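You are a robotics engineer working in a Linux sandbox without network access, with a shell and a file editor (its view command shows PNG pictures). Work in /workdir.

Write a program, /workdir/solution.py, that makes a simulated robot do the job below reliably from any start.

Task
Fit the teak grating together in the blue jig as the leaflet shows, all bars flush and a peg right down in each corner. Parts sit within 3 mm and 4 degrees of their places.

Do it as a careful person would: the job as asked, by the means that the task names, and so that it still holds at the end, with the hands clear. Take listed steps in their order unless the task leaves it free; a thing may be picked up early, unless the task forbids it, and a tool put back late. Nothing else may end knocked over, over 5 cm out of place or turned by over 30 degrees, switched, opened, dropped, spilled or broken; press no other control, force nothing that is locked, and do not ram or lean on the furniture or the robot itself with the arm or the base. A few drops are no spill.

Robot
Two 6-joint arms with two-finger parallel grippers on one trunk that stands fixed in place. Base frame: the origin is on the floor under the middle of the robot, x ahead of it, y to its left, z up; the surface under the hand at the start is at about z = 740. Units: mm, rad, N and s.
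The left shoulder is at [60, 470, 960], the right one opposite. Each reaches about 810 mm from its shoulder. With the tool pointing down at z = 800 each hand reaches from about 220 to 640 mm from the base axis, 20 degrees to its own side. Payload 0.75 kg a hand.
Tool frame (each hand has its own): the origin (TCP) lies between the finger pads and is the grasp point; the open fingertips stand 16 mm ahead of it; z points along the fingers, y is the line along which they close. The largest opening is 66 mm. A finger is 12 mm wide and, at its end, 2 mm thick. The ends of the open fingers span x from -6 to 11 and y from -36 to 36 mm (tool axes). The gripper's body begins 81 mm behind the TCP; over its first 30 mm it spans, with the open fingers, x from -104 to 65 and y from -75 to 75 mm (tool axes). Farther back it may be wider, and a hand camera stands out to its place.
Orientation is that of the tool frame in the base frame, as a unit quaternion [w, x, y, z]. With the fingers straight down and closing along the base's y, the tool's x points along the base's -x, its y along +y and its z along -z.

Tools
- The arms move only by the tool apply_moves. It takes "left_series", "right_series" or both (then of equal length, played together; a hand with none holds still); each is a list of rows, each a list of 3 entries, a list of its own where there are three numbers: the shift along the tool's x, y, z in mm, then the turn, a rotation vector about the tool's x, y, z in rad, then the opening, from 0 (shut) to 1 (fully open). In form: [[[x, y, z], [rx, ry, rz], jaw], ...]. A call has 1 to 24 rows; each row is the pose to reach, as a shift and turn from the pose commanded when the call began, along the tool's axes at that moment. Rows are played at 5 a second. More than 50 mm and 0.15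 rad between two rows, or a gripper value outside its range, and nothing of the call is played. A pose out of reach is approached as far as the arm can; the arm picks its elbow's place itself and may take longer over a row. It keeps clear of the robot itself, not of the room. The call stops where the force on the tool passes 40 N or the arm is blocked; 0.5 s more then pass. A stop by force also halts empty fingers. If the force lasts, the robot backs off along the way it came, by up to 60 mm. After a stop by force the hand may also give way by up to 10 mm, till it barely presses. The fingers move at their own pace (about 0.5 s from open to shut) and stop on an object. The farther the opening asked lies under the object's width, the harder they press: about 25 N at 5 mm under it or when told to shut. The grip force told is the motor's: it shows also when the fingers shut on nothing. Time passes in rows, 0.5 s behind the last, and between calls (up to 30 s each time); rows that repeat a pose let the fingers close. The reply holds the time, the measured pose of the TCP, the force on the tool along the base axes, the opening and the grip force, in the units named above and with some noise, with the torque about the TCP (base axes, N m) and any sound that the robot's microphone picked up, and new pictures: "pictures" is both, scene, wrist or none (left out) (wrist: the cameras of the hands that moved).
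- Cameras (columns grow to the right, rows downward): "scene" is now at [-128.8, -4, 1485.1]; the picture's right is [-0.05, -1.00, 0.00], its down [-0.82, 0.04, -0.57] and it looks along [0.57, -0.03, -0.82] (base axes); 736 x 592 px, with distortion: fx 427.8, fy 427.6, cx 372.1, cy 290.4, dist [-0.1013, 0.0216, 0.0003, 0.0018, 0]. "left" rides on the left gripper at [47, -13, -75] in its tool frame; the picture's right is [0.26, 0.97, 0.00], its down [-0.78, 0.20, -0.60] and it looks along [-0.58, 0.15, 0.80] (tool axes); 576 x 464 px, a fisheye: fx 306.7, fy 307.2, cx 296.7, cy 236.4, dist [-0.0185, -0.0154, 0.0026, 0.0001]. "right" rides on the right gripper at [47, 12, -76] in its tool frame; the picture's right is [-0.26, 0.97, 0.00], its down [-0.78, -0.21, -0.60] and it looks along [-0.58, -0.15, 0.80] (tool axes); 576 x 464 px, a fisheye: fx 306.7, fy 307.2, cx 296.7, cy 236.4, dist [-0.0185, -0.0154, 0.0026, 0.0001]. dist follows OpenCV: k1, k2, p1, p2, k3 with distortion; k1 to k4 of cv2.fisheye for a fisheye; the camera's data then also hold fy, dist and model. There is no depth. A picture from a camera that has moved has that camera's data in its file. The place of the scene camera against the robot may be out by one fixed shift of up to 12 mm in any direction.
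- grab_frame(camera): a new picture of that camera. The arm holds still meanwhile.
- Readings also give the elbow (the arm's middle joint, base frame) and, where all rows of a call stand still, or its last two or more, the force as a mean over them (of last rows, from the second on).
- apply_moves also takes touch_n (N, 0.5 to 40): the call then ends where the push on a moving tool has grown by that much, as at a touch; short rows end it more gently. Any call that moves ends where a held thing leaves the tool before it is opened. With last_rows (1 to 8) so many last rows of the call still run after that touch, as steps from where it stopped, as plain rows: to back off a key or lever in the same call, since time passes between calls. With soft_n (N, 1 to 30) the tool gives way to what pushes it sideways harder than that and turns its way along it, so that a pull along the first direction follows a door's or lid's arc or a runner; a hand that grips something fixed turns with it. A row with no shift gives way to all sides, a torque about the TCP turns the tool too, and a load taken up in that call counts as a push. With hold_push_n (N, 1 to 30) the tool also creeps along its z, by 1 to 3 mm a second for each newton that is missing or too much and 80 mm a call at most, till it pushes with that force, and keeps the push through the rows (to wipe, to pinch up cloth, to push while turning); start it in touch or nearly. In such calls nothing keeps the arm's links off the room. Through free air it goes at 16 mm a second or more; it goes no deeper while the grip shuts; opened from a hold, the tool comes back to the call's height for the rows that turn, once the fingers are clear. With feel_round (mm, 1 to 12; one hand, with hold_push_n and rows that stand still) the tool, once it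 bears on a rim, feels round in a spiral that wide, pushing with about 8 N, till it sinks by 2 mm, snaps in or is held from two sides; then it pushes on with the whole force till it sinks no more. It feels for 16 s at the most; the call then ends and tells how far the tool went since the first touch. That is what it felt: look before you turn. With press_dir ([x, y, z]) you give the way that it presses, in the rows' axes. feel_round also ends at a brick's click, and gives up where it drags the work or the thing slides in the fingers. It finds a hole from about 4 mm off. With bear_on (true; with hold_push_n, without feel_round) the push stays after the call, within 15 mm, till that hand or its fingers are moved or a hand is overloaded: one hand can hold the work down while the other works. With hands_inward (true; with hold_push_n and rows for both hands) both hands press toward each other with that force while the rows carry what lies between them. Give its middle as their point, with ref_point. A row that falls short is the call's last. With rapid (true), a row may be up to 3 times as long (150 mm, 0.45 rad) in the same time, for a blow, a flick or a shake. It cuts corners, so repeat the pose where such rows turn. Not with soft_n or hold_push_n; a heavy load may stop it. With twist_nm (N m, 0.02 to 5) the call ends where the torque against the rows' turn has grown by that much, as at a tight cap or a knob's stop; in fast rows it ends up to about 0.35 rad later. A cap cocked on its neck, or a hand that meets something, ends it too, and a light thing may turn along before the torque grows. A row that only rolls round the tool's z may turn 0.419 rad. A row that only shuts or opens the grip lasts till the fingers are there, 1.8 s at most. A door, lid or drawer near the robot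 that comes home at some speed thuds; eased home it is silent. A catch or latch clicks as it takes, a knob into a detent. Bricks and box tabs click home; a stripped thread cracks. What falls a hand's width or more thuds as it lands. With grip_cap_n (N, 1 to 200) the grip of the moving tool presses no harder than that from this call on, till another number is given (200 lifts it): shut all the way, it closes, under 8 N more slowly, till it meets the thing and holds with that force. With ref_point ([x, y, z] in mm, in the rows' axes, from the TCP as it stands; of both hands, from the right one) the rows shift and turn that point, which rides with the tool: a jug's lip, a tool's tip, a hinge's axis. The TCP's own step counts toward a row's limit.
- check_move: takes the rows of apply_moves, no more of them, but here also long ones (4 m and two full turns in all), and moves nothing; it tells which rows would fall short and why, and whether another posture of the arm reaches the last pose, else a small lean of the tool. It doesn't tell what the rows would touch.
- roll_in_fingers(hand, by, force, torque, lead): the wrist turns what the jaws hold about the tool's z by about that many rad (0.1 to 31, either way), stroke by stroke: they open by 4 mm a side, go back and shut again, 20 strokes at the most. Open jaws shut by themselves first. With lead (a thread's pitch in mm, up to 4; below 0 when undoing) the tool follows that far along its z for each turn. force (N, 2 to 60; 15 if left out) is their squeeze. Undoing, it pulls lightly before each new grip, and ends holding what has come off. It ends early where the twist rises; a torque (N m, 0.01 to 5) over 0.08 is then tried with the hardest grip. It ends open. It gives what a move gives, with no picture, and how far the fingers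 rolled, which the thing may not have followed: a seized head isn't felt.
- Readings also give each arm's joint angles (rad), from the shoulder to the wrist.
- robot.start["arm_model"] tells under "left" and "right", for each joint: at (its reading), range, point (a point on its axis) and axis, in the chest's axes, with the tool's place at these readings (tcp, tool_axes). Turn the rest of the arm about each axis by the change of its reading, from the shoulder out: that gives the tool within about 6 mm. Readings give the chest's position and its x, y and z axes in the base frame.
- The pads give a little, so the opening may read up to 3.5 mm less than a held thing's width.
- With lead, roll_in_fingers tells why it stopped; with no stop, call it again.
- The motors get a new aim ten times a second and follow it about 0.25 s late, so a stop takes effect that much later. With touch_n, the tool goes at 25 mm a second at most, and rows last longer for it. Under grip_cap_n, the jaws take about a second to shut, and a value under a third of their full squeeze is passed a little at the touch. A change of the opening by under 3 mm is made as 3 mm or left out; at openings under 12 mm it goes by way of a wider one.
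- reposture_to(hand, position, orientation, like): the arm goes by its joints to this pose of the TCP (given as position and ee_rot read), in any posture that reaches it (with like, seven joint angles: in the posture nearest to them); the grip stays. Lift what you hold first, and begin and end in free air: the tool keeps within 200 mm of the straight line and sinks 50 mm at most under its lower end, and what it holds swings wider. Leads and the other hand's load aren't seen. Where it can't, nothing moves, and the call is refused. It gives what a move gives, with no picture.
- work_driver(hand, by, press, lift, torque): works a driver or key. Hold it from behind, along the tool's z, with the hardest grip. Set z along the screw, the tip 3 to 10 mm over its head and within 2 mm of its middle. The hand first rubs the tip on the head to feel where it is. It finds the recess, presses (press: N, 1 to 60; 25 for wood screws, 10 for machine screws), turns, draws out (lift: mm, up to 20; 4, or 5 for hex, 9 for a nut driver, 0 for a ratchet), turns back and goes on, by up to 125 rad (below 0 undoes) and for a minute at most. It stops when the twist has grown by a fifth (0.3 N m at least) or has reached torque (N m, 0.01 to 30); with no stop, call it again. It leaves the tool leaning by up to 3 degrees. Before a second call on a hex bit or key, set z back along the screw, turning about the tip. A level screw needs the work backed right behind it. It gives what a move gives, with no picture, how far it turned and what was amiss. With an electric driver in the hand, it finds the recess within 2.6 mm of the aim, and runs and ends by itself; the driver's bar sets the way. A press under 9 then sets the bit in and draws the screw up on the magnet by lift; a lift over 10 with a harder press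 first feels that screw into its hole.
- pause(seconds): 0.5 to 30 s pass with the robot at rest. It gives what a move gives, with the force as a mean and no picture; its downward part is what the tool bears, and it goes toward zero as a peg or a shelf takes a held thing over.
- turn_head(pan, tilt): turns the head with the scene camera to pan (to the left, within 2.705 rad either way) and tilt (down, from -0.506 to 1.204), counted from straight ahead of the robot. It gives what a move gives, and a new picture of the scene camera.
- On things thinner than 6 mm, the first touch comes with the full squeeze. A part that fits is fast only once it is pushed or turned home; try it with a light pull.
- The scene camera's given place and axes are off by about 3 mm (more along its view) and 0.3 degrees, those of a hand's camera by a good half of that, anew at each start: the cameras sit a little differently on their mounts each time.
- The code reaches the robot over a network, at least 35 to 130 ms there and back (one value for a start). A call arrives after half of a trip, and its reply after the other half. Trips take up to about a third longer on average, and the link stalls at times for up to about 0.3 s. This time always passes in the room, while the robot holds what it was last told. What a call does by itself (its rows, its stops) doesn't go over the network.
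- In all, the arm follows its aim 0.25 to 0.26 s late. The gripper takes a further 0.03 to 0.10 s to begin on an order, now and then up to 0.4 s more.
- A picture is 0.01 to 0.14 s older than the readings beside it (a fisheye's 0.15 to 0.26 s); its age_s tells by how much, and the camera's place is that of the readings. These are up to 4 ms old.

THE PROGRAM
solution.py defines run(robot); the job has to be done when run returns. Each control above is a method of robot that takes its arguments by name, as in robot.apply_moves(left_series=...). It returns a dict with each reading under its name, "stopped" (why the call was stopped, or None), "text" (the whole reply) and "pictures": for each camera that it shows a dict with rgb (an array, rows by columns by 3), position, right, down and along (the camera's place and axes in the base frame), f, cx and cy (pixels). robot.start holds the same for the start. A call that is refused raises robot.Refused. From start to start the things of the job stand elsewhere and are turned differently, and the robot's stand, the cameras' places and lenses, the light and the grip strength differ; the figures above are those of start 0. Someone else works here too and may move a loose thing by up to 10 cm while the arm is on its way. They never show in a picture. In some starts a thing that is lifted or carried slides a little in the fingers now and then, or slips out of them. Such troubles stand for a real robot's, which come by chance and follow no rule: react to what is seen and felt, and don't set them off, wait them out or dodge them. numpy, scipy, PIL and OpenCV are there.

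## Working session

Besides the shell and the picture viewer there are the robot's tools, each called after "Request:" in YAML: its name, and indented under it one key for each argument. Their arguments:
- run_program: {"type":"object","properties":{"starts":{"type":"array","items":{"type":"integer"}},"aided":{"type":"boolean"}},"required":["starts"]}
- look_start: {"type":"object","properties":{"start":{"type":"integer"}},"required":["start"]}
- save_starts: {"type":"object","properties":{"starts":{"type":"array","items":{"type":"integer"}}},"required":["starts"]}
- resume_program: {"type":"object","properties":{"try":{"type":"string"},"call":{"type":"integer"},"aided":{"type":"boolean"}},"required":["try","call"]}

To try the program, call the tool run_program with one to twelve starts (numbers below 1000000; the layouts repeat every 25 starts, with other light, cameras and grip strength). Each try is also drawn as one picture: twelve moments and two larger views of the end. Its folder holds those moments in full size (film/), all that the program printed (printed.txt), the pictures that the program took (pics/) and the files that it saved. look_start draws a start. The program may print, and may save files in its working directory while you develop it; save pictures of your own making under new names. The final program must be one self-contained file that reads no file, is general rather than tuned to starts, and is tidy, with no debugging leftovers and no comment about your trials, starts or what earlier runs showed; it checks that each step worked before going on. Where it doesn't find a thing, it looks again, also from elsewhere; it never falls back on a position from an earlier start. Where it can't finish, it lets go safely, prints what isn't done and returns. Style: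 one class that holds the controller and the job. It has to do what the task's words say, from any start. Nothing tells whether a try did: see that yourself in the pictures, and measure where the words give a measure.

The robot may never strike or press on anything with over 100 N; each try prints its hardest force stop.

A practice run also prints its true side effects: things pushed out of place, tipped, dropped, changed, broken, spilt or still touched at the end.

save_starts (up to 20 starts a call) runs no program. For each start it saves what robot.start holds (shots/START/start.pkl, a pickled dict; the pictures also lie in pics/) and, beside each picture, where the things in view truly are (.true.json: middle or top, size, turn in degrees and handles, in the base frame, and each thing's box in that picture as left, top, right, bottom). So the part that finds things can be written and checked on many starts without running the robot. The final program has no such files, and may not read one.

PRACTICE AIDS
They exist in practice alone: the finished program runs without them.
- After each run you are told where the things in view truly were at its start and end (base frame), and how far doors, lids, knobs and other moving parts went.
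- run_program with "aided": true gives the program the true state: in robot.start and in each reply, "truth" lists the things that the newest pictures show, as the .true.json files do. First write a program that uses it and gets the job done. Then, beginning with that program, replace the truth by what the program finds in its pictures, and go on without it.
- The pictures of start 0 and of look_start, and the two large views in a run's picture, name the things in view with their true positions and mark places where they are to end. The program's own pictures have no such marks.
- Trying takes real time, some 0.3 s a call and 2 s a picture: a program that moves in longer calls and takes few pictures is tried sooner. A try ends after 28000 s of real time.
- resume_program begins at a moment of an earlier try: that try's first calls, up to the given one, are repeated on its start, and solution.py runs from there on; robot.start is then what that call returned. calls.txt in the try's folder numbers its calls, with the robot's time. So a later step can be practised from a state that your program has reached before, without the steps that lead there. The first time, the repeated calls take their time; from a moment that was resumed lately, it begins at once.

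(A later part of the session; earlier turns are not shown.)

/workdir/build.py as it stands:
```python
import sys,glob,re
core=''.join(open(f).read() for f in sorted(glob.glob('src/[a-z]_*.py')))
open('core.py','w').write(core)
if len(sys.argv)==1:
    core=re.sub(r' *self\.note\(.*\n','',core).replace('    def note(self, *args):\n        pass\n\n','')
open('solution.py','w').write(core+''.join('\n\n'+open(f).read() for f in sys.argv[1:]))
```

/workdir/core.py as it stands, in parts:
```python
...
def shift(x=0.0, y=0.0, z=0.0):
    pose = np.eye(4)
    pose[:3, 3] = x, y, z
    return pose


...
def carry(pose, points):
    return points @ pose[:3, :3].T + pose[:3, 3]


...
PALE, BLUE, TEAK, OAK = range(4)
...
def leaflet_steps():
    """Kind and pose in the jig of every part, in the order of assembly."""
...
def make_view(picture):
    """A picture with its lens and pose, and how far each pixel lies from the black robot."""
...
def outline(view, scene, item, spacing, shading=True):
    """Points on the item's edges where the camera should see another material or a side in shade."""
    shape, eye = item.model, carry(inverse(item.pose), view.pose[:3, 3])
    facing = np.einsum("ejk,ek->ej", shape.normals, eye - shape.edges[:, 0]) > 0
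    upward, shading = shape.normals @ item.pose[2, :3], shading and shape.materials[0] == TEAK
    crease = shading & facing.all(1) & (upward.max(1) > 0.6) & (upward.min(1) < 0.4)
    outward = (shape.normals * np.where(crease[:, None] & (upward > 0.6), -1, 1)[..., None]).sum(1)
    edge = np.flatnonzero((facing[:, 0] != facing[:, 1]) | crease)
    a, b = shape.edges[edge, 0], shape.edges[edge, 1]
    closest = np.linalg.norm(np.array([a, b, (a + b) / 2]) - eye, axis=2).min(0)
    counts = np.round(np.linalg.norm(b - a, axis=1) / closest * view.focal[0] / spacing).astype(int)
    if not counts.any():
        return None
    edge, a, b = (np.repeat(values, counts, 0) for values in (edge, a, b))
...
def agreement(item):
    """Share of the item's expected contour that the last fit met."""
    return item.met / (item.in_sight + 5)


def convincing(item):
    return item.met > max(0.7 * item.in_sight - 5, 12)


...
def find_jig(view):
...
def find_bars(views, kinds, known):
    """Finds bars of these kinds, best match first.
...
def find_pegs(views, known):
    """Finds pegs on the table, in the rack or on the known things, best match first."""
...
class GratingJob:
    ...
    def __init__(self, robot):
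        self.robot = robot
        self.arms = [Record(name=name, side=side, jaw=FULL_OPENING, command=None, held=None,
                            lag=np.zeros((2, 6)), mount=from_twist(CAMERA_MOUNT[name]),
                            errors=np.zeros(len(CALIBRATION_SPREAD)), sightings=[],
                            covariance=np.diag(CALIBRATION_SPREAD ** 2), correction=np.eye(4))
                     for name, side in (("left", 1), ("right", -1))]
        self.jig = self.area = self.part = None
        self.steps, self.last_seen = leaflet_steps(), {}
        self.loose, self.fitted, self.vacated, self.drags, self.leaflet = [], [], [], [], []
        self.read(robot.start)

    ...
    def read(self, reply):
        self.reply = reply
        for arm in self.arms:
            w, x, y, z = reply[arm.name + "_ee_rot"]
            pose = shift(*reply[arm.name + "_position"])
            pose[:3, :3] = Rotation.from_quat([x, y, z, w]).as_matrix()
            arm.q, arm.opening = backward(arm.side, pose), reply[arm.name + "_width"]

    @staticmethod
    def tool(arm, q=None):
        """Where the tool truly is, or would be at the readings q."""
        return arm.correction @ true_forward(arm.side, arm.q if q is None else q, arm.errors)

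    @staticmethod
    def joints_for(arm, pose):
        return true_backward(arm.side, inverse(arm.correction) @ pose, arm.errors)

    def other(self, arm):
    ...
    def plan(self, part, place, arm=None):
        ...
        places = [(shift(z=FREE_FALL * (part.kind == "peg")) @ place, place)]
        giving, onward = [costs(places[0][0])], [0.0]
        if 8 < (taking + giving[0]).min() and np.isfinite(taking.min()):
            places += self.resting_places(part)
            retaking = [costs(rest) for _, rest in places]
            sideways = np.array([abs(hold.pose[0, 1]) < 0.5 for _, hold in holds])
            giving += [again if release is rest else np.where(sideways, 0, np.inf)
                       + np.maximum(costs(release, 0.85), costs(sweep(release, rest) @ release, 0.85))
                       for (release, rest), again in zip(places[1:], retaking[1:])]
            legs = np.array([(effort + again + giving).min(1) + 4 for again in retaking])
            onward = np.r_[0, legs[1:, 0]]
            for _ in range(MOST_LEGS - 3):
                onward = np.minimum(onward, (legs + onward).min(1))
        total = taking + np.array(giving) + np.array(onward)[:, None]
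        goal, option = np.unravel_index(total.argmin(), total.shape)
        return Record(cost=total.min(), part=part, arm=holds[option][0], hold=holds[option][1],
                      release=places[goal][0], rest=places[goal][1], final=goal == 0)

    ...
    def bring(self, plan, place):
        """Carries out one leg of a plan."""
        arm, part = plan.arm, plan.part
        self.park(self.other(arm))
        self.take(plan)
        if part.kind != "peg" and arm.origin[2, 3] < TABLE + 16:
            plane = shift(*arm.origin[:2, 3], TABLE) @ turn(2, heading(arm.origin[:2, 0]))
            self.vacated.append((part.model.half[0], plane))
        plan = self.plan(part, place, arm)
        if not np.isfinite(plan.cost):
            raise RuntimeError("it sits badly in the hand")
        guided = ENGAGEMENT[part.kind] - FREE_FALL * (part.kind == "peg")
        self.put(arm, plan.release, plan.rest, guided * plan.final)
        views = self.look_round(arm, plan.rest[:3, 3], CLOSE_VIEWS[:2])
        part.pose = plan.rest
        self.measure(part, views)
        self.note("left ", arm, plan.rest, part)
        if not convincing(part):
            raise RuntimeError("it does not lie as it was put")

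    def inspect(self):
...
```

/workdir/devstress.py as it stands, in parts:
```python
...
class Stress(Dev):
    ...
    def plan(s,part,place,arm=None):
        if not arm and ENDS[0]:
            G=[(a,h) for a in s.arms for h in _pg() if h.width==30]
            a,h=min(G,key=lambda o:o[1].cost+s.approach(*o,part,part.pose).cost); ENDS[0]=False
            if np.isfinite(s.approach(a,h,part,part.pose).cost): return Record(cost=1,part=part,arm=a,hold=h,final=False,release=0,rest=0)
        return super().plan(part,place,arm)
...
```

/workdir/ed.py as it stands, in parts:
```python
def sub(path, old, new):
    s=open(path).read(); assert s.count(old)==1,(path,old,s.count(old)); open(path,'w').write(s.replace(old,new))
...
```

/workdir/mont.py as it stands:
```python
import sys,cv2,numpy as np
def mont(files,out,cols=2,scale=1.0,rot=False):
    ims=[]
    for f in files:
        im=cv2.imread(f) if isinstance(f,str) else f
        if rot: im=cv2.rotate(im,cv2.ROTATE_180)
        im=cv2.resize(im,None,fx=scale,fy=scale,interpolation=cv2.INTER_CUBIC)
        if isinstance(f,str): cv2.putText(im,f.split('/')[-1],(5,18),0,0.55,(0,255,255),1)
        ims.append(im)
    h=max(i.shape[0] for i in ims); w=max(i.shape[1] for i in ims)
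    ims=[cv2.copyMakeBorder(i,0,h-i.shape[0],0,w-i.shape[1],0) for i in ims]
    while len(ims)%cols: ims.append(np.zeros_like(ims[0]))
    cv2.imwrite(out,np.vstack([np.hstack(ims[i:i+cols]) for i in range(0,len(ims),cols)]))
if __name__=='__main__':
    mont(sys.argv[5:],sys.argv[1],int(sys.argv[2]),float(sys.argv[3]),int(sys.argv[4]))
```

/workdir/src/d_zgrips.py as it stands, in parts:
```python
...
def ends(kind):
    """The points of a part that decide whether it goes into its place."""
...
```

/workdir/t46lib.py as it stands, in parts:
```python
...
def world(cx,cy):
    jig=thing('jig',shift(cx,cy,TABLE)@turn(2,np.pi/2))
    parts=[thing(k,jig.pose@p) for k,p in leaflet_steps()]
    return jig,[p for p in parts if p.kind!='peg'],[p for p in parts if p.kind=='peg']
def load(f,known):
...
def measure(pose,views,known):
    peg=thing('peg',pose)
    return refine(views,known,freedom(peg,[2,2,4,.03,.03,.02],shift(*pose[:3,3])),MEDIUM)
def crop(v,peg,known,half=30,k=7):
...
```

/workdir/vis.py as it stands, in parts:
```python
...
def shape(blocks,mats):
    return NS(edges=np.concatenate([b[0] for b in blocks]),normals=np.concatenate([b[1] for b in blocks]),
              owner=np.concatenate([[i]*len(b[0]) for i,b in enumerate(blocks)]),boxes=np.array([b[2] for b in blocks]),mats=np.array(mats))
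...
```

View /workdir/v/m1.jpg

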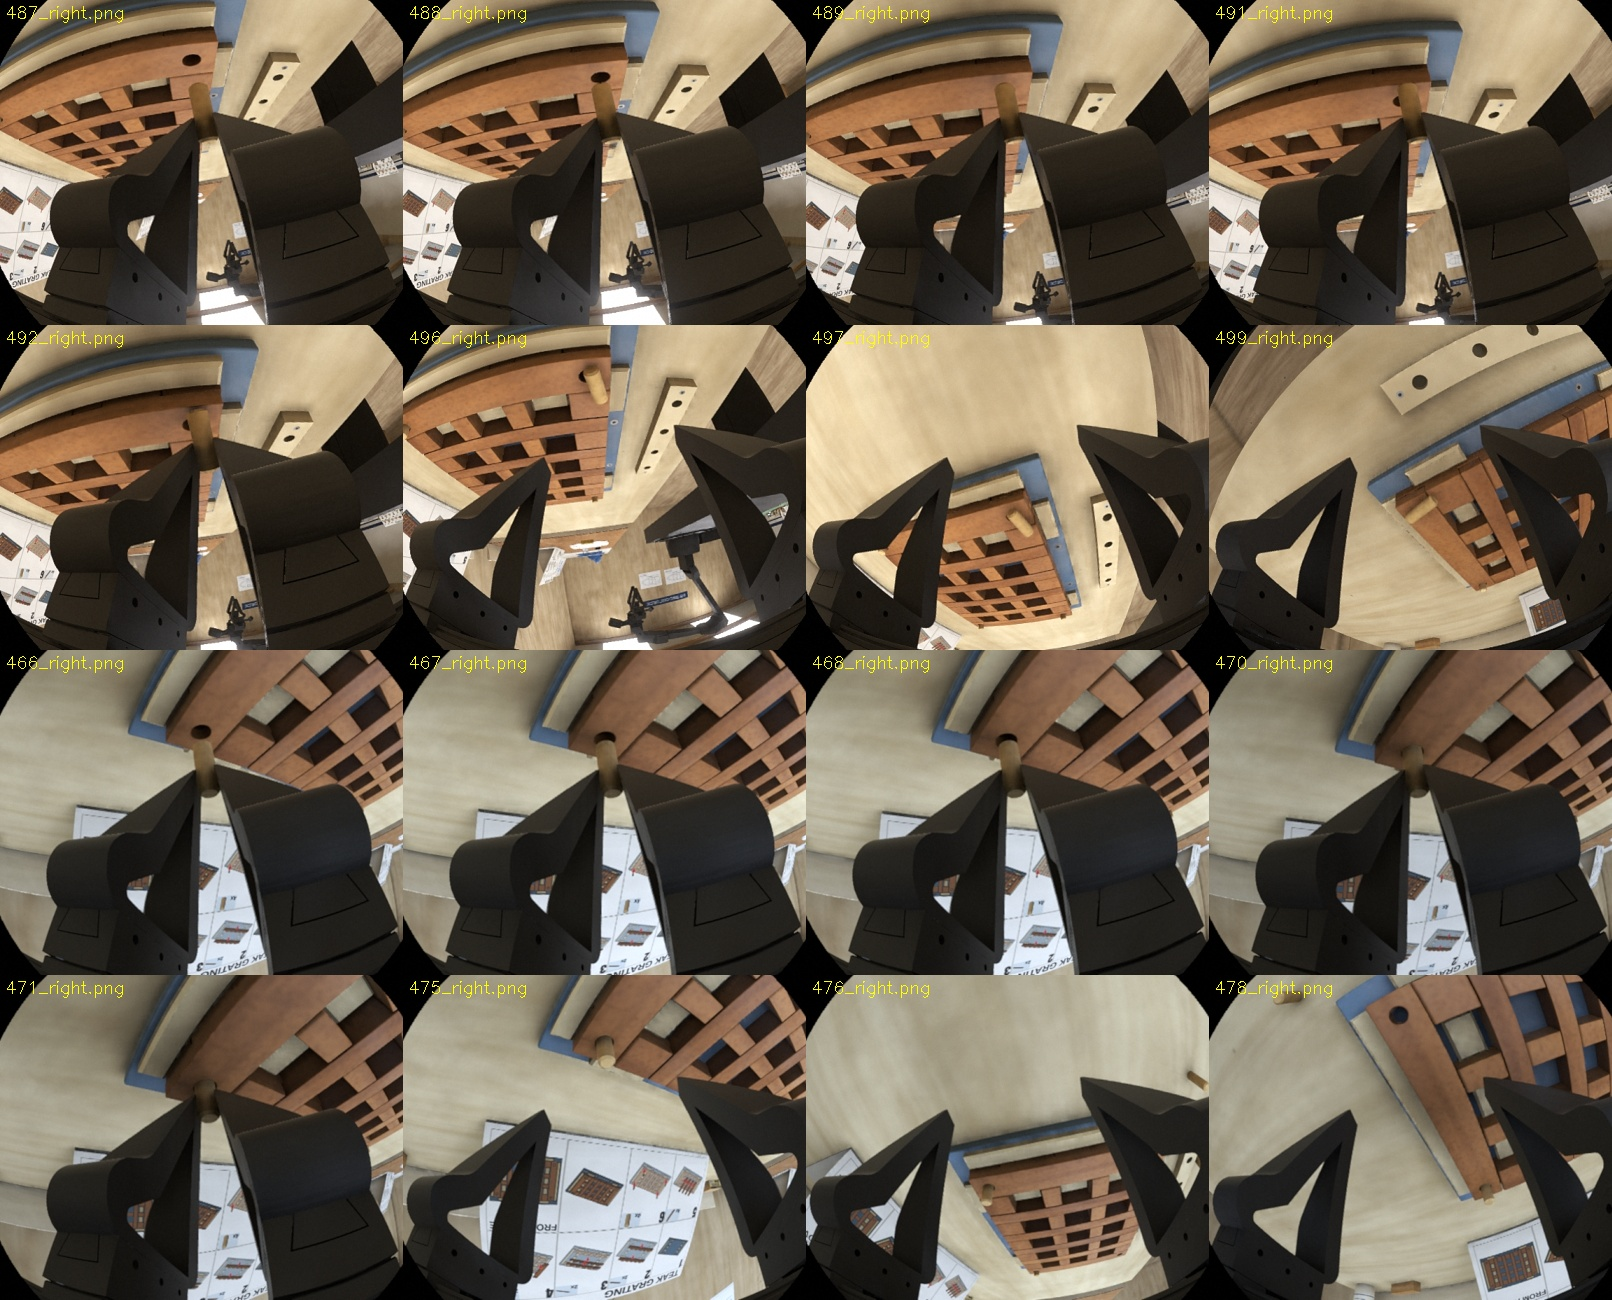

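View /workdir/v/m2.jpg

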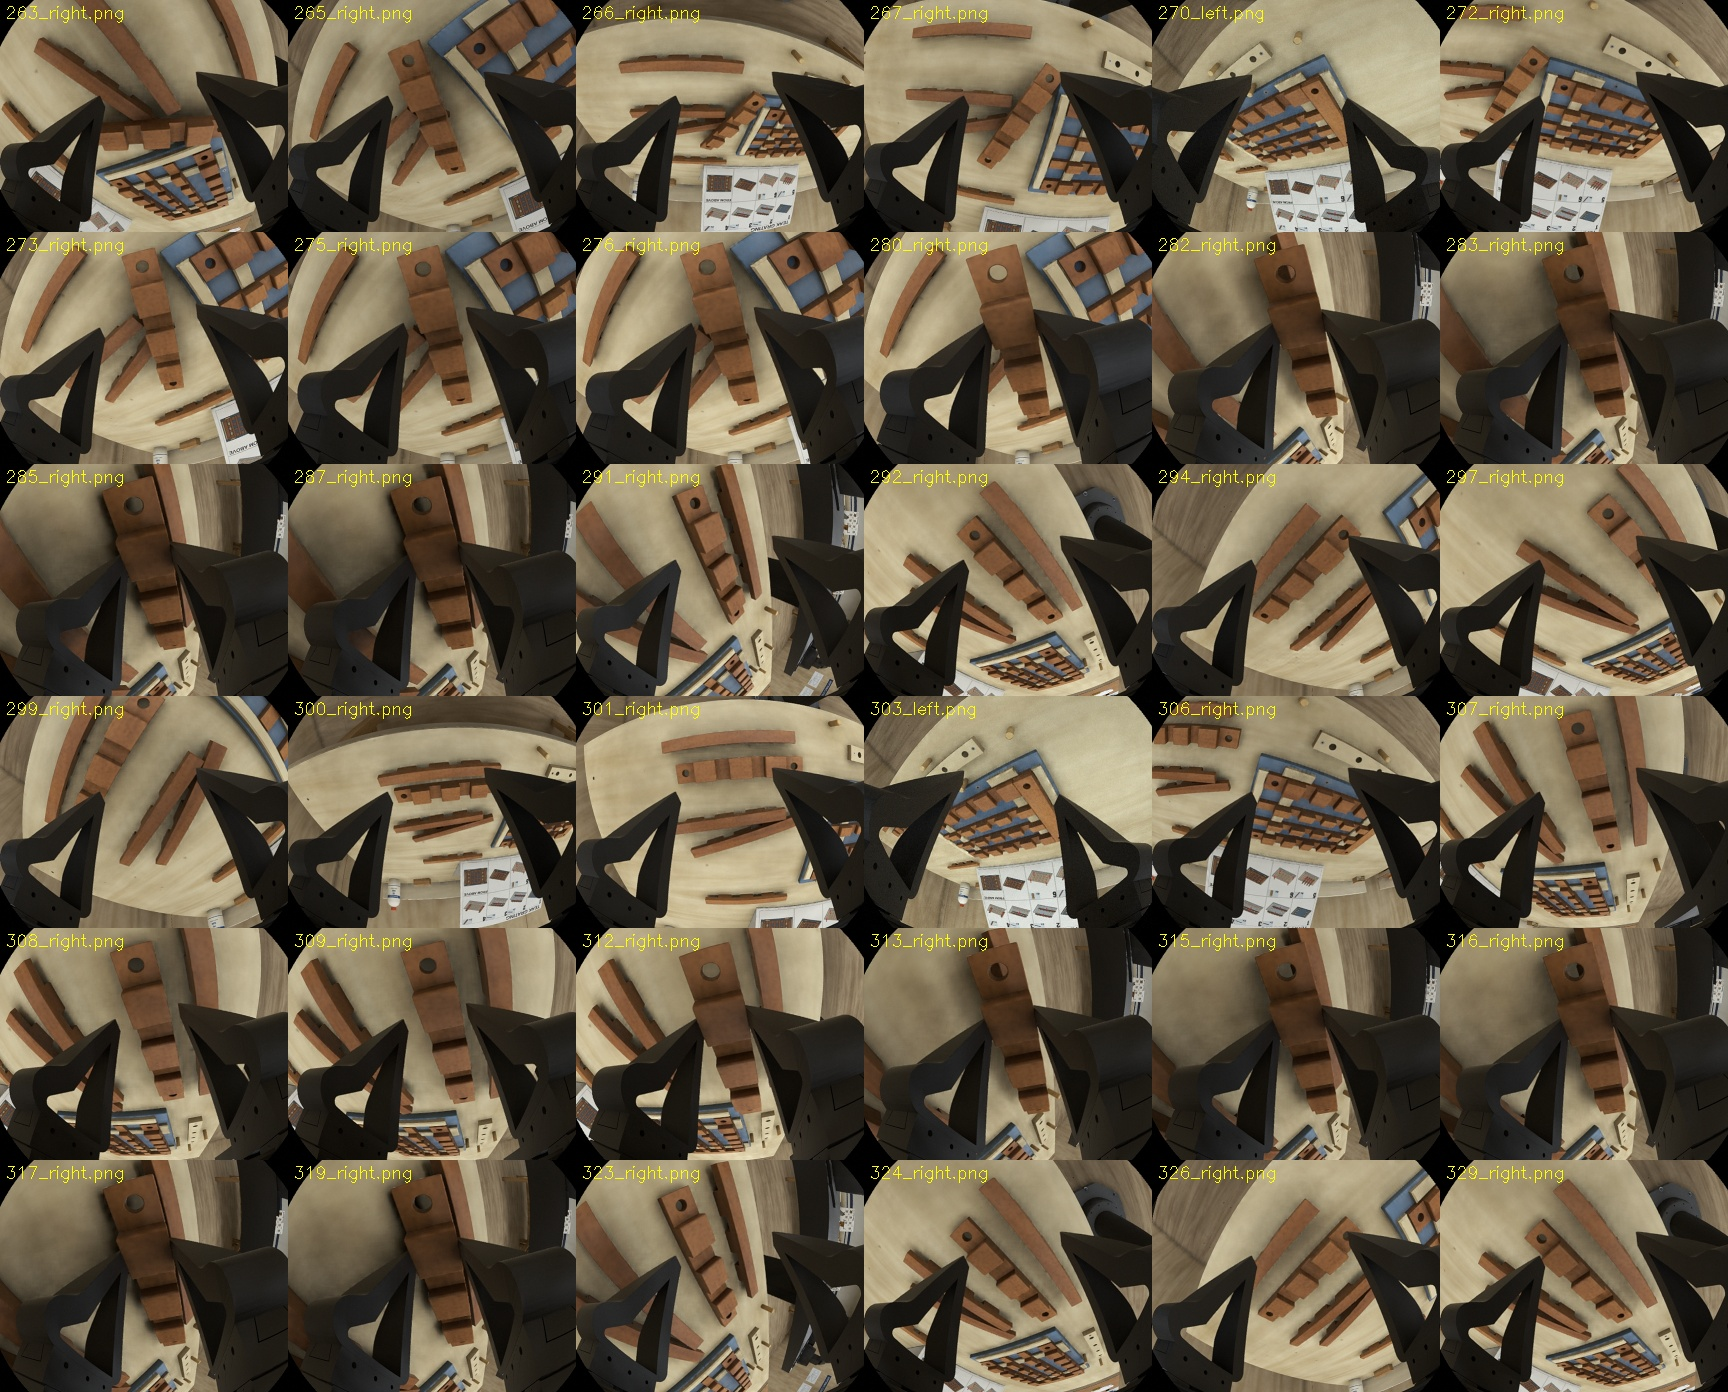

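```bash
cd /workdir && cp -r src src_044.bak && cat ed.py && python - <<'EOF'
from ed import *
sub(C,"""    upward, shading = shape.normals @ item.pose[2, :3], shading and shape.materials[0] == TEAK
""","""    upward = shape.normals @ item.pose[2, :3]
    shading &= abs(item.pose[2, 2]) > 0.9 if item.kind == "peg" else item.kind != "jig"
""")
sub(E,"""        self.loose, self.fitted, self.vacated, self.drags, self.leaflet = [], [], [], [], []
""","""        self.loose, self.fitted, self.leaflet = [], [], []
        self.vacated, self.drags, self.mishaps = [], [], []
""")
sub(F,"""                       for (release, rest), again in zip(places[1:], retaking[1:])]
""","""                       for (release, rest), again in zip(places[1:], retaking[1:])]
            giving = np.array(giving) + [[6 * self.mishaps_at(part.kind, release)] for release, _ in places]
""")
sub(F,"""    @staticmethod
    def present_hold(arm):""","""    def mishaps_at(self, kind, release):
        \"\"\"How often a part that was set down about there did not lie as it should.\"\"\"
        return sum(abs(carry(release, ends(kind)) - carry(failed, ends(kind))).max() < 30 for failed in self.mishaps)

    @staticmethod
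    def present_hold(arm):""")
sub(F,"""        if not convincing(part):
            raise RuntimeError("it does not lie as it was put")""","""        if not convincing(part):
            self.mishaps += [] if plan.final else [plan.release]
            raise RuntimeError("it does not lie as it was put")""")
EOF
cat src/d_zgrips.py; cat devlib.py | head -80; cat devrun.py; cat devstress.py
```

```text
def sub(path, old, new):
    s=open(path).read(); assert s.count(old)==1,(path,old,s.count(old)); open(path,'w').write(s.replace(old,new))
def between(path, a, b, new):
    s=open(path).read(); assert s.count(a)==1,(a,s.count(a)); i=s.index(a); j=s.index(b,i); open(path,'w').write(s[:i]+new+s[j:])
A='src/a_geom.py'; B='src/b_parts.py'; C='src/c_vision.py'; F='src/f_job.py'; D='src/d_search.py'; G='src/d_zgrips.py'; E='src/e_arm.py'
# ---------------------------------------------------------------------------- grips

TIP = shift(3.5, 0, FINGER_TIP)
TIP_CORNER = shift(8.4, 0, FINGER_TIP)  # the lowest point of a hand that is pitched forward
TIPPING_LEAN = 0.79  # as far as the hand's body lets it lean over the table
SWEEP = 36.0  # how far the hand moves sideways to draw a bar over
LEANS = [0.0] + [s * lean for lean in (0.18, 0.34, 0.45) for s in (1, -1)]


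def grip(hand, width, play, cost, face=np.eye(4), leans=(0.0,)):
    """face: the level frame, in the part, of the side it is taken from. hand: the fingertips' pose
    in that frame. play: the open fingers' room on either side."""
    return Record(pose=face @ hand @ inverse(TIP), face=face, width=width, cost=cost, leans=leans,
                  openings=(width + 2 * play, width + 5), leeway=0)


def side_grip(kind, roll, yaw, offset, pitch, cost, depth=9.5):
    """A grip across a bar that lies in that roll, offset from its middle toward the hand's camera."""
    half = MODELS[kind].half
    face = turn(0, -roll * np.pi / 2) @ turn(2, yaw) @ shift(z=half[2 - roll % 2] - 10)
    return grip(shift(10 * pitch - offset, 0, 10 - depth + 1.5 * pitch) @ hand_down(0, pitch),
                2 * half[1 + roll % 2], 6, cost + 2 * pitch, face, LEANS)


def peg_grips():
    """Grips near a peg's top; for one that lies, also across its middle and on its two ends."""
    grips = [grip(shift(z=PEG_LENGTH / 2 - 9) @ hand_down(0, pitch), 2 * PEG_RADIUS, 7, 3 * abs(pitch - 0.2))
             for pitch in (0.2, 0.35, 0.5, 0.65, 0.78, -0.78)]
    grips += [grip(shift(2.5 - 3 * pitch, 0, along) @ hand_down(0, np.pi / 2 - pitch), 2 * PEG_RADIUS, 7,
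                   2 + pitch + abs(along) / 8) for pitch in (0, 0.3, 0.55) for along in (0, -10, 10)]
    return grips + [grip(turn(0, np.pi / 2) @ shift(aside, 0, -depth) @ hand_down(0), PEG_LENGTH, 5,
                         5 - depth + abs(aside) / 2) for aside in (0, -4.5, 4.5) for depth in (2, 0.5)]


def grips_for(kind, rolls):
    """The ways to hold a part, for a bar while it lies in these rolls; pitching the hand gains reach."""
    if kind == "peg":
        return peg_grips()
    half = MODELS[kind].half
    offsets = [(100, 0.3), (50, 0), (0, 0.5)] if half[0] > 100 else [(50, 0), (0, 1.5)]
    grips = [side_grip(kind, roll, yaw, offset, pitch, cost)
             for roll in rolls for yaw in (0, np.pi)[:1 + roll % 2]
             for offset, cost in offsets for pitch in (0.05, 0.25, 0.45, 0.62, 0.75)]
    if half[0] > 100:
        grips += [grip(shift(offset, 3 * np.sin(pitch), 2 + 5 * np.sin(pitch)) @ hand_down(np.pi / 2, pitch),
                       31.2, 4.5, 4 + abs(offset) / 100 + 2 * pitch)
                  for offset in (-100, -50, 0, 50, 100) for pitch in (0.2, 0.45, 0.65, 0.8, 0.9)]
    return grips


def odd_grips(kind):
    """Grips all along a bar, also shallow ones, for when it lies close among other things."""
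    reach, solids = MODELS[kind].half[0] * 0.75, boxes_of([thing(kind, np.eye(4))])
    grips = [side_grip(kind, roll, yaw, offset, pitch, abs(offset - 20) / 40 + 9.5 - depth, depth)
             for roll in range(3) for yaw in (0, np.pi)[:1 + roll % 2] for depth in (9.5, 6.5)
             for offset in np.arange(-reach, reach, 4) for pitch in (0.05, 0.3, 0.55)]
    return [hold for hold in grips if gaps(carry(hold.pose @ TIP, np.array(
        [[0, -hold.width / 2, -3], [0, hold.width / 2, -3]])), solids, -np.inf).max() < 0.1]


def leaning(hold, lean):
    """The tool's pose in a bar that it takes with the hand leant over sideways.

    The lower finger reaches well down the bar's side; the jaws then roll the bar into line.
    """
    pivot = hold.face @ shift(y=-np.sign(lean) * hold.width / 2)
    return pivot @ shift(z=-min(12 * abs(lean), 4.5)) @ turn(0, lean) @ inverse(pivot) @ hold.pose


def roll_of(part):
    """By how many quarter turns a bar lies rolled over, either way."""
    return 0 if part.kind == "peg" else round(abs(heading(part.pose[2, [2, 1]])) / (np.pi / 2))


def tipping(kind, plane, roll):
    """A bar on its edge, halfway to lying on the plane in that roll; it is held from +y."""
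    edge = plane @ shift(y=-MODELS[kind].half[1 + roll % 2])
    return edge @ shift(y=-10) @ turn(0, np.pi / 2 - TIPPING_LEAN) @ inverse(edge) @ lying(kind, plane, roll)


def sweep(release, rest, share=1.0):
    """The sideways move that draws a bar from its edge over to where it rests."""
    return shift(*share * SWEEP * unit((rest - release)[:2, 3]))


def likenesses(kind):
    """The turns that leave a part looking the same."""
    if kind != "peg":
        return [np.eye(4), turn(2, np.pi)]
    return [turn(0, flip) @ turn(2, spin) for flip in (0, np.pi) for spin in np.arange(24) * np.pi / 12]


def distance_from(part, place):
    """How far the worst corner of the part lies from where it would in its place."""
    half = part.model.half * ([0, 0, 1] if part.kind == "peg" else 1)
    corners = np.array(list(product((-1, 1), repeat=3))) * half
    return min(np.linalg.norm(carry(part.pose @ like, corners) - carry(place, corners), axis=1).max()
               for like in likenesses(part.kind))


def ends(kind):
    """The points of a part that decide whether it goes into its place."""
    length, _, height = MODELS[kind].half
    if kind == "peg":
        return np.array([[0, 0, -height]])
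    return np.array([[15 - length, 0, 0], [length - 15, 0, 0]])


import pickle
np.set_printoptions(linewidth=200,suppress=True,precision=1)
LOG=open('log.txt','w')
def log(*a): print(*a,file=LOG,flush=True)
def tw(t): return np.r_[t[:3],np.degrees(t[3:])]
def overlay(view,scene,items,name=None):
    im=cv2.resize(view.rgb[...,::-1].astype(np.uint8),None,fx=1.5,fy=1.5,interpolation=cv2.INTER_CUBIC)
    for it in items:
        c=outline(view,scene,it,4)
        if c is None: continue
        seek_edges(c,3); off=((c.seen-c.pixel)*c.normal).sum(1)
        for u,o,k in zip(c.pixel,off,c.found):
            cv2.circle(im,tuple((((u+.5)*1.5-.5)*16).astype(int).tolist()),16,(0,255,0) if k and abs(o)<.8 else (0,255,255) if k else (0,0,255),-1,cv2.LINE_AA,4)
    im=cv2.rotate(im,cv2.ROTATE_180) if view.fisheye else im
    if name: cv2.putText(im,name,(5,20),0,.7,(0,255,255),2); cv2.imwrite(name+'.jpg',im)
    return im
MAXT=8
class Dev(GratingJob):
    n=0; stops=0; troubles=0; calls=0; phase=''; cur=None; ms=[]; nr=0; legs=0; seats=0; events=[]
    def read(s,reply):
        s.calls+=1; super().read(reply)
        if reply['stopped']:
            s.stops+='left the tool' not in reply['stopped']
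            log('   !!STOP',reply['stopped'][:70],reply['time_s'],'call',s.calls-1)
        if s.stops>5: raise SystemExit
    def look(s,arm,*a,**k):
        c0=s.tool(arm); g0=arm.held and arm.grip; v=super().look(arm,*a,**k); s.n+=1; name=f'l{s.n:03d}'
        overlay(v,s.scene(),[i for i in s.scene() if np.linalg.norm(i.pose[:3,3]-v.pose[:3,3])<380],name)
        p=s.cur.part if s.cur else None
        log('     ',name,f"t{s.reply['time_s']:.0f}",'cam',tw(difference(s.tool(arm),c0)),f'jig {s.jig.met}/{s.jig.in_sight}',p and f'part {p.met}/{p.in_sight}',tw(to_twist(inverse(TIP)@arm.grip@inverse(g0)@TIP)) if arm.held else '')
        return v
    def aim(s,arm,goal,points,height,tol,*a):
        s.ms=[]; super().aim(arm,goal,points,height,tol,*a); s.miss(arm,goal,points)
        log('      aim',tol,np.array(s.ms),'h',round((carry(s.tool(arm),points)-carry(goal,points))[:,2].mean(),1))
    def miss(s,*a):
        m=super().miss(*a); s.ms.append(m); return m
    def seat(s,*a):
        s.seats+=1; return super().seat(*a)
    def take(s,plan):
        s.legs+=1; s.cur=plan; h=inverse(plan.hold.face)@plan.hold.pose@TIP; w=s.approach(plan.arm,plan.hold,plan.part,plan.part.pose,plan.hold.leans)
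        log('TAKE',len(s.fitted),plan.part.kind,plan.part.pose[:3,3],'roll',roll_of(plan.part),plan.arm.name,'final' if plan.final else 'STAGE' if plan.release is plan.rest else 'TIP','cost',round(plan.cost,1),'at',h[:3,3],'pitch',round(np.arctan2(h[0,2]+h[1,2],-h[2,2]),2),'w',plan.hold.width,'lean',round((plan.part.pose@w.tool)[2,1],2),'call',s.calls-1,f"t{s.reply['time_s']:.0f}")
        super().take(plan); log('  took opening',plan.arm.opening,tw(to_twist(inverse(TIP)@plan.arm.grip@plan.hold.pose@TIP)))
    def bring(s,*a):
        try: super().bring(*a)
        except RuntimeError as e:
            log('TROUBLE',e,'at',s.cur.part.pose[:3,3],'call',s.calls-1); s.troubles+=1
            if s.troubles>MAXT: raise SystemExit
            raise
    def truth(s,kind,point):
        T=[t for t in s.reply.get('truth',[]) if kind.split()[-1] in t['name'] and np.linalg.norm(np.array(t['centre'][:2])-point[:2])<200 and not any(np.linalg.norm(f.pose[:3,3]-t['centre'])<16 for f in s.fitted)]
        return [(t['centre'],t['yaw'],t['tilt']) for t in T]
    def look_round(s,arm,point,angles):
        if len(angles)<=2: return super().look_round(arm,point,angles)
        s.nr+=1; s.sr+=1
        if s.sr>5: raise SystemExit
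        V=super().look_round(arm,point,angles); log('ROUND',s.nr,np.array(point),s.truth(s.skind,np.array(point)))
        pickle.dump(dict(views=[{**vars(v),'rgb':v.rgb.astype(np.uint8),'clear':v.clear.astype(np.float16)} for v in V],known=[(i.kind,i.pose) for i in s.scene()],kind=s.skind),open(f'round{s.nr}.pkl','wb')); return V
    def search(s,kind,place):
        s.skind=kind; s.sr=0; log('SEARCH',kind,s.last_seen.get(kind,np.eye(4))[:3,3],'missing',s.missing(kind)); F=super().search(kind,place)
        log('FOUND',[(p.pose[:3,3].round(),p.pose[2,:3].round(2),f'{p.met}/{p.in_sight}') for p in F]); return F
    def inspect(s):
        F=list(s.fitted); super().inspect(); log('INSPECT',' '.join(f'{p.met}/{p.in_sight}' for p in F))
    def drag(s,plan,part):
        s.cur=Record(part=part); log('DRAG',part.kind,part.pose[:3,3],plan.arm.name,plan.step,'pitch',round(np.arccos(-plan.pose[2,2]),2),'cost',round(plan.cost,1),'call',s.calls-1); super().drag(plan,part)
    def land(s,arm,place,depth,offsets):
        if offsets is not SEAT_OFFSETS[0]: log('SHOW')
        return super().land(arm,place,depth,offsets)
    def note(s,tag,a,place,part=None):
        pose=s.tool(a)@a.grip if a.held else part.pose; e=ends((a.held or part).kind); o=unit((place[:3,3]-shoulder(a.side))*[1,1,0]); B=np.array([o,[-o[1],o[0],0],[0,0,1]])
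        log('   ',tag,((carry(pose,e)-carry(place,e))@B.T).ravel(),'F',(B@s.reply[a.name+'_force']).round(),*([f'{part.met}/{part.in_sight} dist {distance_from(part,place):.1f}'] if part else []))
def run(robot):
    J=Dev(robot)
    try: J.run()
    except SystemExit: print('gave up')
    finally: print('legs',J.legs,'seats',J.seats,'troubles',J.troubles,'fitted',len(J.fitted))
MAXT=20
_pg=peg_grips; ENDS=[False]
def peg_grips():
    G=_pg()
    if ENDS[0]:
        for g in G:
            if g.width==30: g.cost-=18
    return G
class Stress(Dev):
    hit=-1; mode=None; P=(0.4,0.03,0.03); PP=(0.15,0,0); nd=0
    def plan(s,part,place,arm=None):
        if not arm and ENDS[0]:
            G=[(a,h) for a in s.arms for h in _pg() if h.width==30]
            a,h=min(G,key=lambda o:o[1].cost+s.approach(*o,part,part.pose).cost); ENDS[0]=False
            if np.isfinite(s.approach(a,h,part,part.pose).cost): return Record(cost=1,part=part,arm=a,hold=h,final=False,release=0,rest=0)
        return super().plan(part,place,arm)
    def drag(s,*a):
        s.nd+=1
        if s.nd>6: raise SystemExit
        super().drag(*a)
    def take(s,plan):
        super().take(plan); s.mode=None; arm=plan.arm; part=arm.held
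        if s.hit==len(s.fitted): return
        P=s.PP if part.kind=='peg' else s.P
        s.mode=s.rng.choice(['lift','way','place',''],p=[*P,1-sum(P)])
        if s.mode=='lift':
            a0=s.rng.uniform(.5,.95)*s.rng.choice([-1,1])*(0.4 if part.kind=='peg' else 1); t=s.tool(arm)
            for a in (a0,-a0,a0*.7,-a0*.7,0):
                pose=shift(z=5)@part.pose@turn(0,a)@inverse(arm.grip)
                path=np.array([s.joints_for(arm,t@from_twist(to_twist(inverse(t)@pose)*k/8)) for k in range(9)])
                if np.isfinite(s.strain(arm,pose,s.obstacles(part),[66])[0]) and abs(np.diff(path,axis=0)).max()<.3 and path[:,4].min()>.3: break
            s.follow(arm,path[1:]); ENDS[0]=part.kind=='peg' and s.rng.random()<.6; s.drop(arm,f'lift {a:.1f}')
    def drop(s,arm,why):
        s.hit=len(s.fitted); s.mode=None; log('DROP',why,arm.held.pose[:3,3]); arm.held=None
        s.set_jaw(arm,min(66,arm.opening+16)); s.set_jaw(arm,0); raise RuntimeError('dropped')
    def follow(s,arm,path,*a,**how):
        if arm.held and s.mode in('way','place') and len(path)>5:
            n=len(path) if s.mode=='place' else max(1,int(len(path)*s.rng.uniform(.3,.95)))
            super().follow(arm,path[:n]); s.drop(arm,s.mode)
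        return super().follow(arm,path,*a,**how)
def run(robot):
    J=Stress(robot); J.rng=np.random.default_rng(int(robot.start['pictures']['scene']['rgb'].sum())+SEED)
    try: J.run()
    except SystemExit: print('gave up')
    finally: print('legs',J.legs,'seats',J.seats,'troubles',J.troubles,'fitted',len(J.fitted))
SEED=0
```

```bash
cd /workdir && python - <<'EOF'
from ed import *
sub(F,"self.mishaps += [] if plan.final else [plan.release]","self.mishaps.append(plan.release)")
EOF
cp core.py core_old.py; python build.py devlib.py devrun.py; cat > t50.py <<'EOF'
import sys,pickle
from t46lib import *
import core_old as O, core as N
runs=sorted(r for p in ('037','038','039','043','044') for r in glob.glob(f'runs/{p}_start*'))[int(sys.argv[1])::3]
num=lambda f:int(f.split('/')[-1].split('_')[0])
for r in runs:
    sc=sorted(glob.glob(r+'/pics/*_scene.png'),key=num)
    pic=json.load(open(sc[1][:-4]+'.json')); pic['rgb']=cv2.imread(sc[1])[...,::-1].copy(); pic.setdefault('model','pinhole')
    ov=make_view(pic); j=find_jig(ov); bars=find_bars([ov],[k for k,_ in leaflet_steps() if k!='peg'],[j])
    fs=[f for f in sorted(glob.glob(r+'/pics/*t.png'),key=num) if num(f)>num(sc[1])][:10]
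    vs=[v for v in (load(f,[j]) for f in fs) if v.share>.6]
    res=[m.find_pegs(vs,[j]+bars) for m in (O,N)]
    same=len(res[1])>=4 and max(min(np.linalg.norm(a.pose[:3,3]-b.pose[:3,3]) for b in res[0][:4]) for a in res[1][:4])
    print(r[-9:],len(vs),round(same,2),*[[round(agreement(p),2) for p in x] for x in res],sum(p.pose[2,2]>.5 for p in res[1][:4]),flush=True)
EOF
(OMP_NUM_THREADS=1 timeout 570 python t50.py 0 &  OMP_NUM_THREADS=1 timeout 570 python t50.py 1; wait)
```

```text
7_start13 10 0.08 [0.96, 0.92, 0.87, 0.82] [0.95, 0.92, 0.81, 0.8] 4
7_start12 10 0.1 [0.96, 0.95, 0.94, 0.9] [0.95, 0.93, 0.93, 0.88] 4
7_start16 10 0.2 [0.95, 0.91, 0.8, 0.71] [0.94, 0.92, 0.79, 0.73] 4
7_start15 10 0.16 [0.94, 0.94, 0.94, 0.93] [0.93, 0.93, 0.91, 0.89] 4
8_start19 10 0.09 [0.97, 0.89, 0.89, 0.84] [0.94, 0.86, 0.86, 0.83] 4
8_start18 10 0.12 [0.96, 0.95, 0.86, 0.84] [0.95, 0.94, 0.85, 0.8] 4
8_start22 10 0.21 [0.96, 0.96, 0.91, 0.76] [0.94, 0.92, 0.92, 0.77] 4
8_start21 10 0.3 [0.9, 0.82, 0.73, 0.6] [0.87, 0.8, 0.71, 0.63] 4
start7300 10 0.13 [0.95, 0.91, 0.84, 0.8] [0.94, 0.93, 0.84, 0.8] 4
8_start24 10 0.16 [0.94, 0.93, 0.91, 0.78] [0.93, 0.93, 0.89, 0.77] 4
start7303 10 0.18 [0.95, 0.93, 0.87, 0.83] [0.94, 0.91, 0.89, 0.84] 4
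start7302 10 0.03 [0.93, 0.93, 0.88, 0.84] [0.93, 0.92, 0.87, 0.84] 4
start7306 10 0.11 [0.96, 0.95, 0.94, 0.93] [0.96, 0.94, 0.92, 0.92] 4
start7305 10 0.17 [0.96, 0.91, 0.86, 0.79] [0.96, 0.91, 0.87, 0.81] 4
start7309 10 2.14 [0.9, 0.79, 0.78, 0.68] [0.89, 0.77, 0.73, 0.55] 4
start7308 10 0.35 [0.93, 0.87, 0.84, 0.75] [0.88, 0.87, 0.86, 0.74] 4
tart48112 10 0.14 [0.94, 0.93, 0.92, 0.88] [0.93, 0.93, 0.89, 0.84] 4
start7311 10 0.14 [0.94, 0.92, 0.92, 0.8] [0.93, 0.92, 0.88, 0.79] 4
tart48115 10 0.07 [0.94, 0.92, 0.91, 0.91] [0.93, 0.93, 0.91, 0.88] 4
tart48114 10 0.1 [0.9, 0.89, 0.88, 0.87] [0.88, 0.87, 0.86, 0.84] 4
tart48117 10 0.12 [0.96, 0.94, 0.82, 0.81] [0.95, 0.93, 0.8, 0.76] 4
tart48118 10 0.11 [0.96, 0.91, 0.89, 0.83] [0.96, 0.91, 0.88, 0.83] 4
tart48120 10 0.12 [0.96, 0.96, 0.94, 0.93] [0.97, 0.95, 0.91, 0.91] 4
tart48121 10 0.16 [0.95, 0.95, 0.88, 0.73] [0.96, 0.94, 0.84, 0.72] 4
tart48123 10 0.14 [0.96, 0.93, 0.85, 0.76] [0.96, 0.93, 0.86, 0.79] 4
tart48124 10 0.09 [0.95, 0.95, 0.87, 0.78] [0.95, 0.94, 0.88, 0.76] 4
tart48127 10 0.16 [0.94, 0.93, 0.85, 0.83] [0.94, 0.91, 0.84, 0.83] 4
tart48126 10 0.12 [0.97, 0.94, 0.88, 0.82] [0.95, 0.94, 0.88, 0.81] 3
tart48130 10 0.1 [0.96, 0.91, 0.89, 0.88] [0.97, 0.92, 0.88, 0.81] 4
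tart48129 10 0.11 [0.95, 0.91, 0.86, 0.85] [0.94, 0.89, 0.82, 0.81] 4
tart48133 10 0.06 [0.88, 0.86, 0.86, 0.73] [0.88, 0.83, 0.82, 0.73] 4
tart48132 10 0.12 [0.92, 0.91, 0.91, 0.75] [0.92, 0.91, 0.89, 0.74] 4
tart48135 10 0.07 [0.95, 0.94, 0.92, 0.73] [0.95, 0.92, 0.92, 0.72] 3
```

```bash
cd /workdir && cat > t46.py <<'EOF'
from t46lib import *
jig,bars,pegs=world(565,90); known=[jig]+bars
place=min(pegs,key=lambda p:np.linalg.norm(p.pose[:2,3]-[646,-41])).pose
R='runs/044_start48133/pics/'
V={n:load(R+f'{n}_right.png',known) for n in (570,571,573,577,579,580,581)}
for grp in ((571,573),(570,571,573),(577,579,580,581)):
  for z in (0,6,12):
    p=measure(shift(z=z)@place,[V[n] for n in grp],known); print(grp,z,p.met,p.in_sight,convincing(p),(p.pose-place)[:3,3].round(1))
mont([crop(v,measure(place,[v],known),known) for v in V.values()],'v/m1.jpg',4)
EOF
python t46.py
```

```text
(571, 573) 0 22 32 True [ 0.3  0.  -0.4]
(571, 573) 6 6 42 False [-0.4  0.7  5.5]
(571, 573) 12 7 52 False [ 0.4 -0.2 12.6]
(570, 571, 573) 0 39 62 True [ 0.3  0.  -0.2]
(570, 571, 573) 6 11 86 False [0.5 0.  7.3]
(570, 571, 573) 12 13 99 False [ 0.4 -0.1 12.5]
(577, 579, 580, 581) 0 23 50 False [-0.1  0.  -0.2]
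(577, 579, 580, 581) 6 8 69 False [-0.2 -0.4  5.3]
(577, 579, 580, 581) 12 9 96 False [ 0.6 -0.5 12.4]
```

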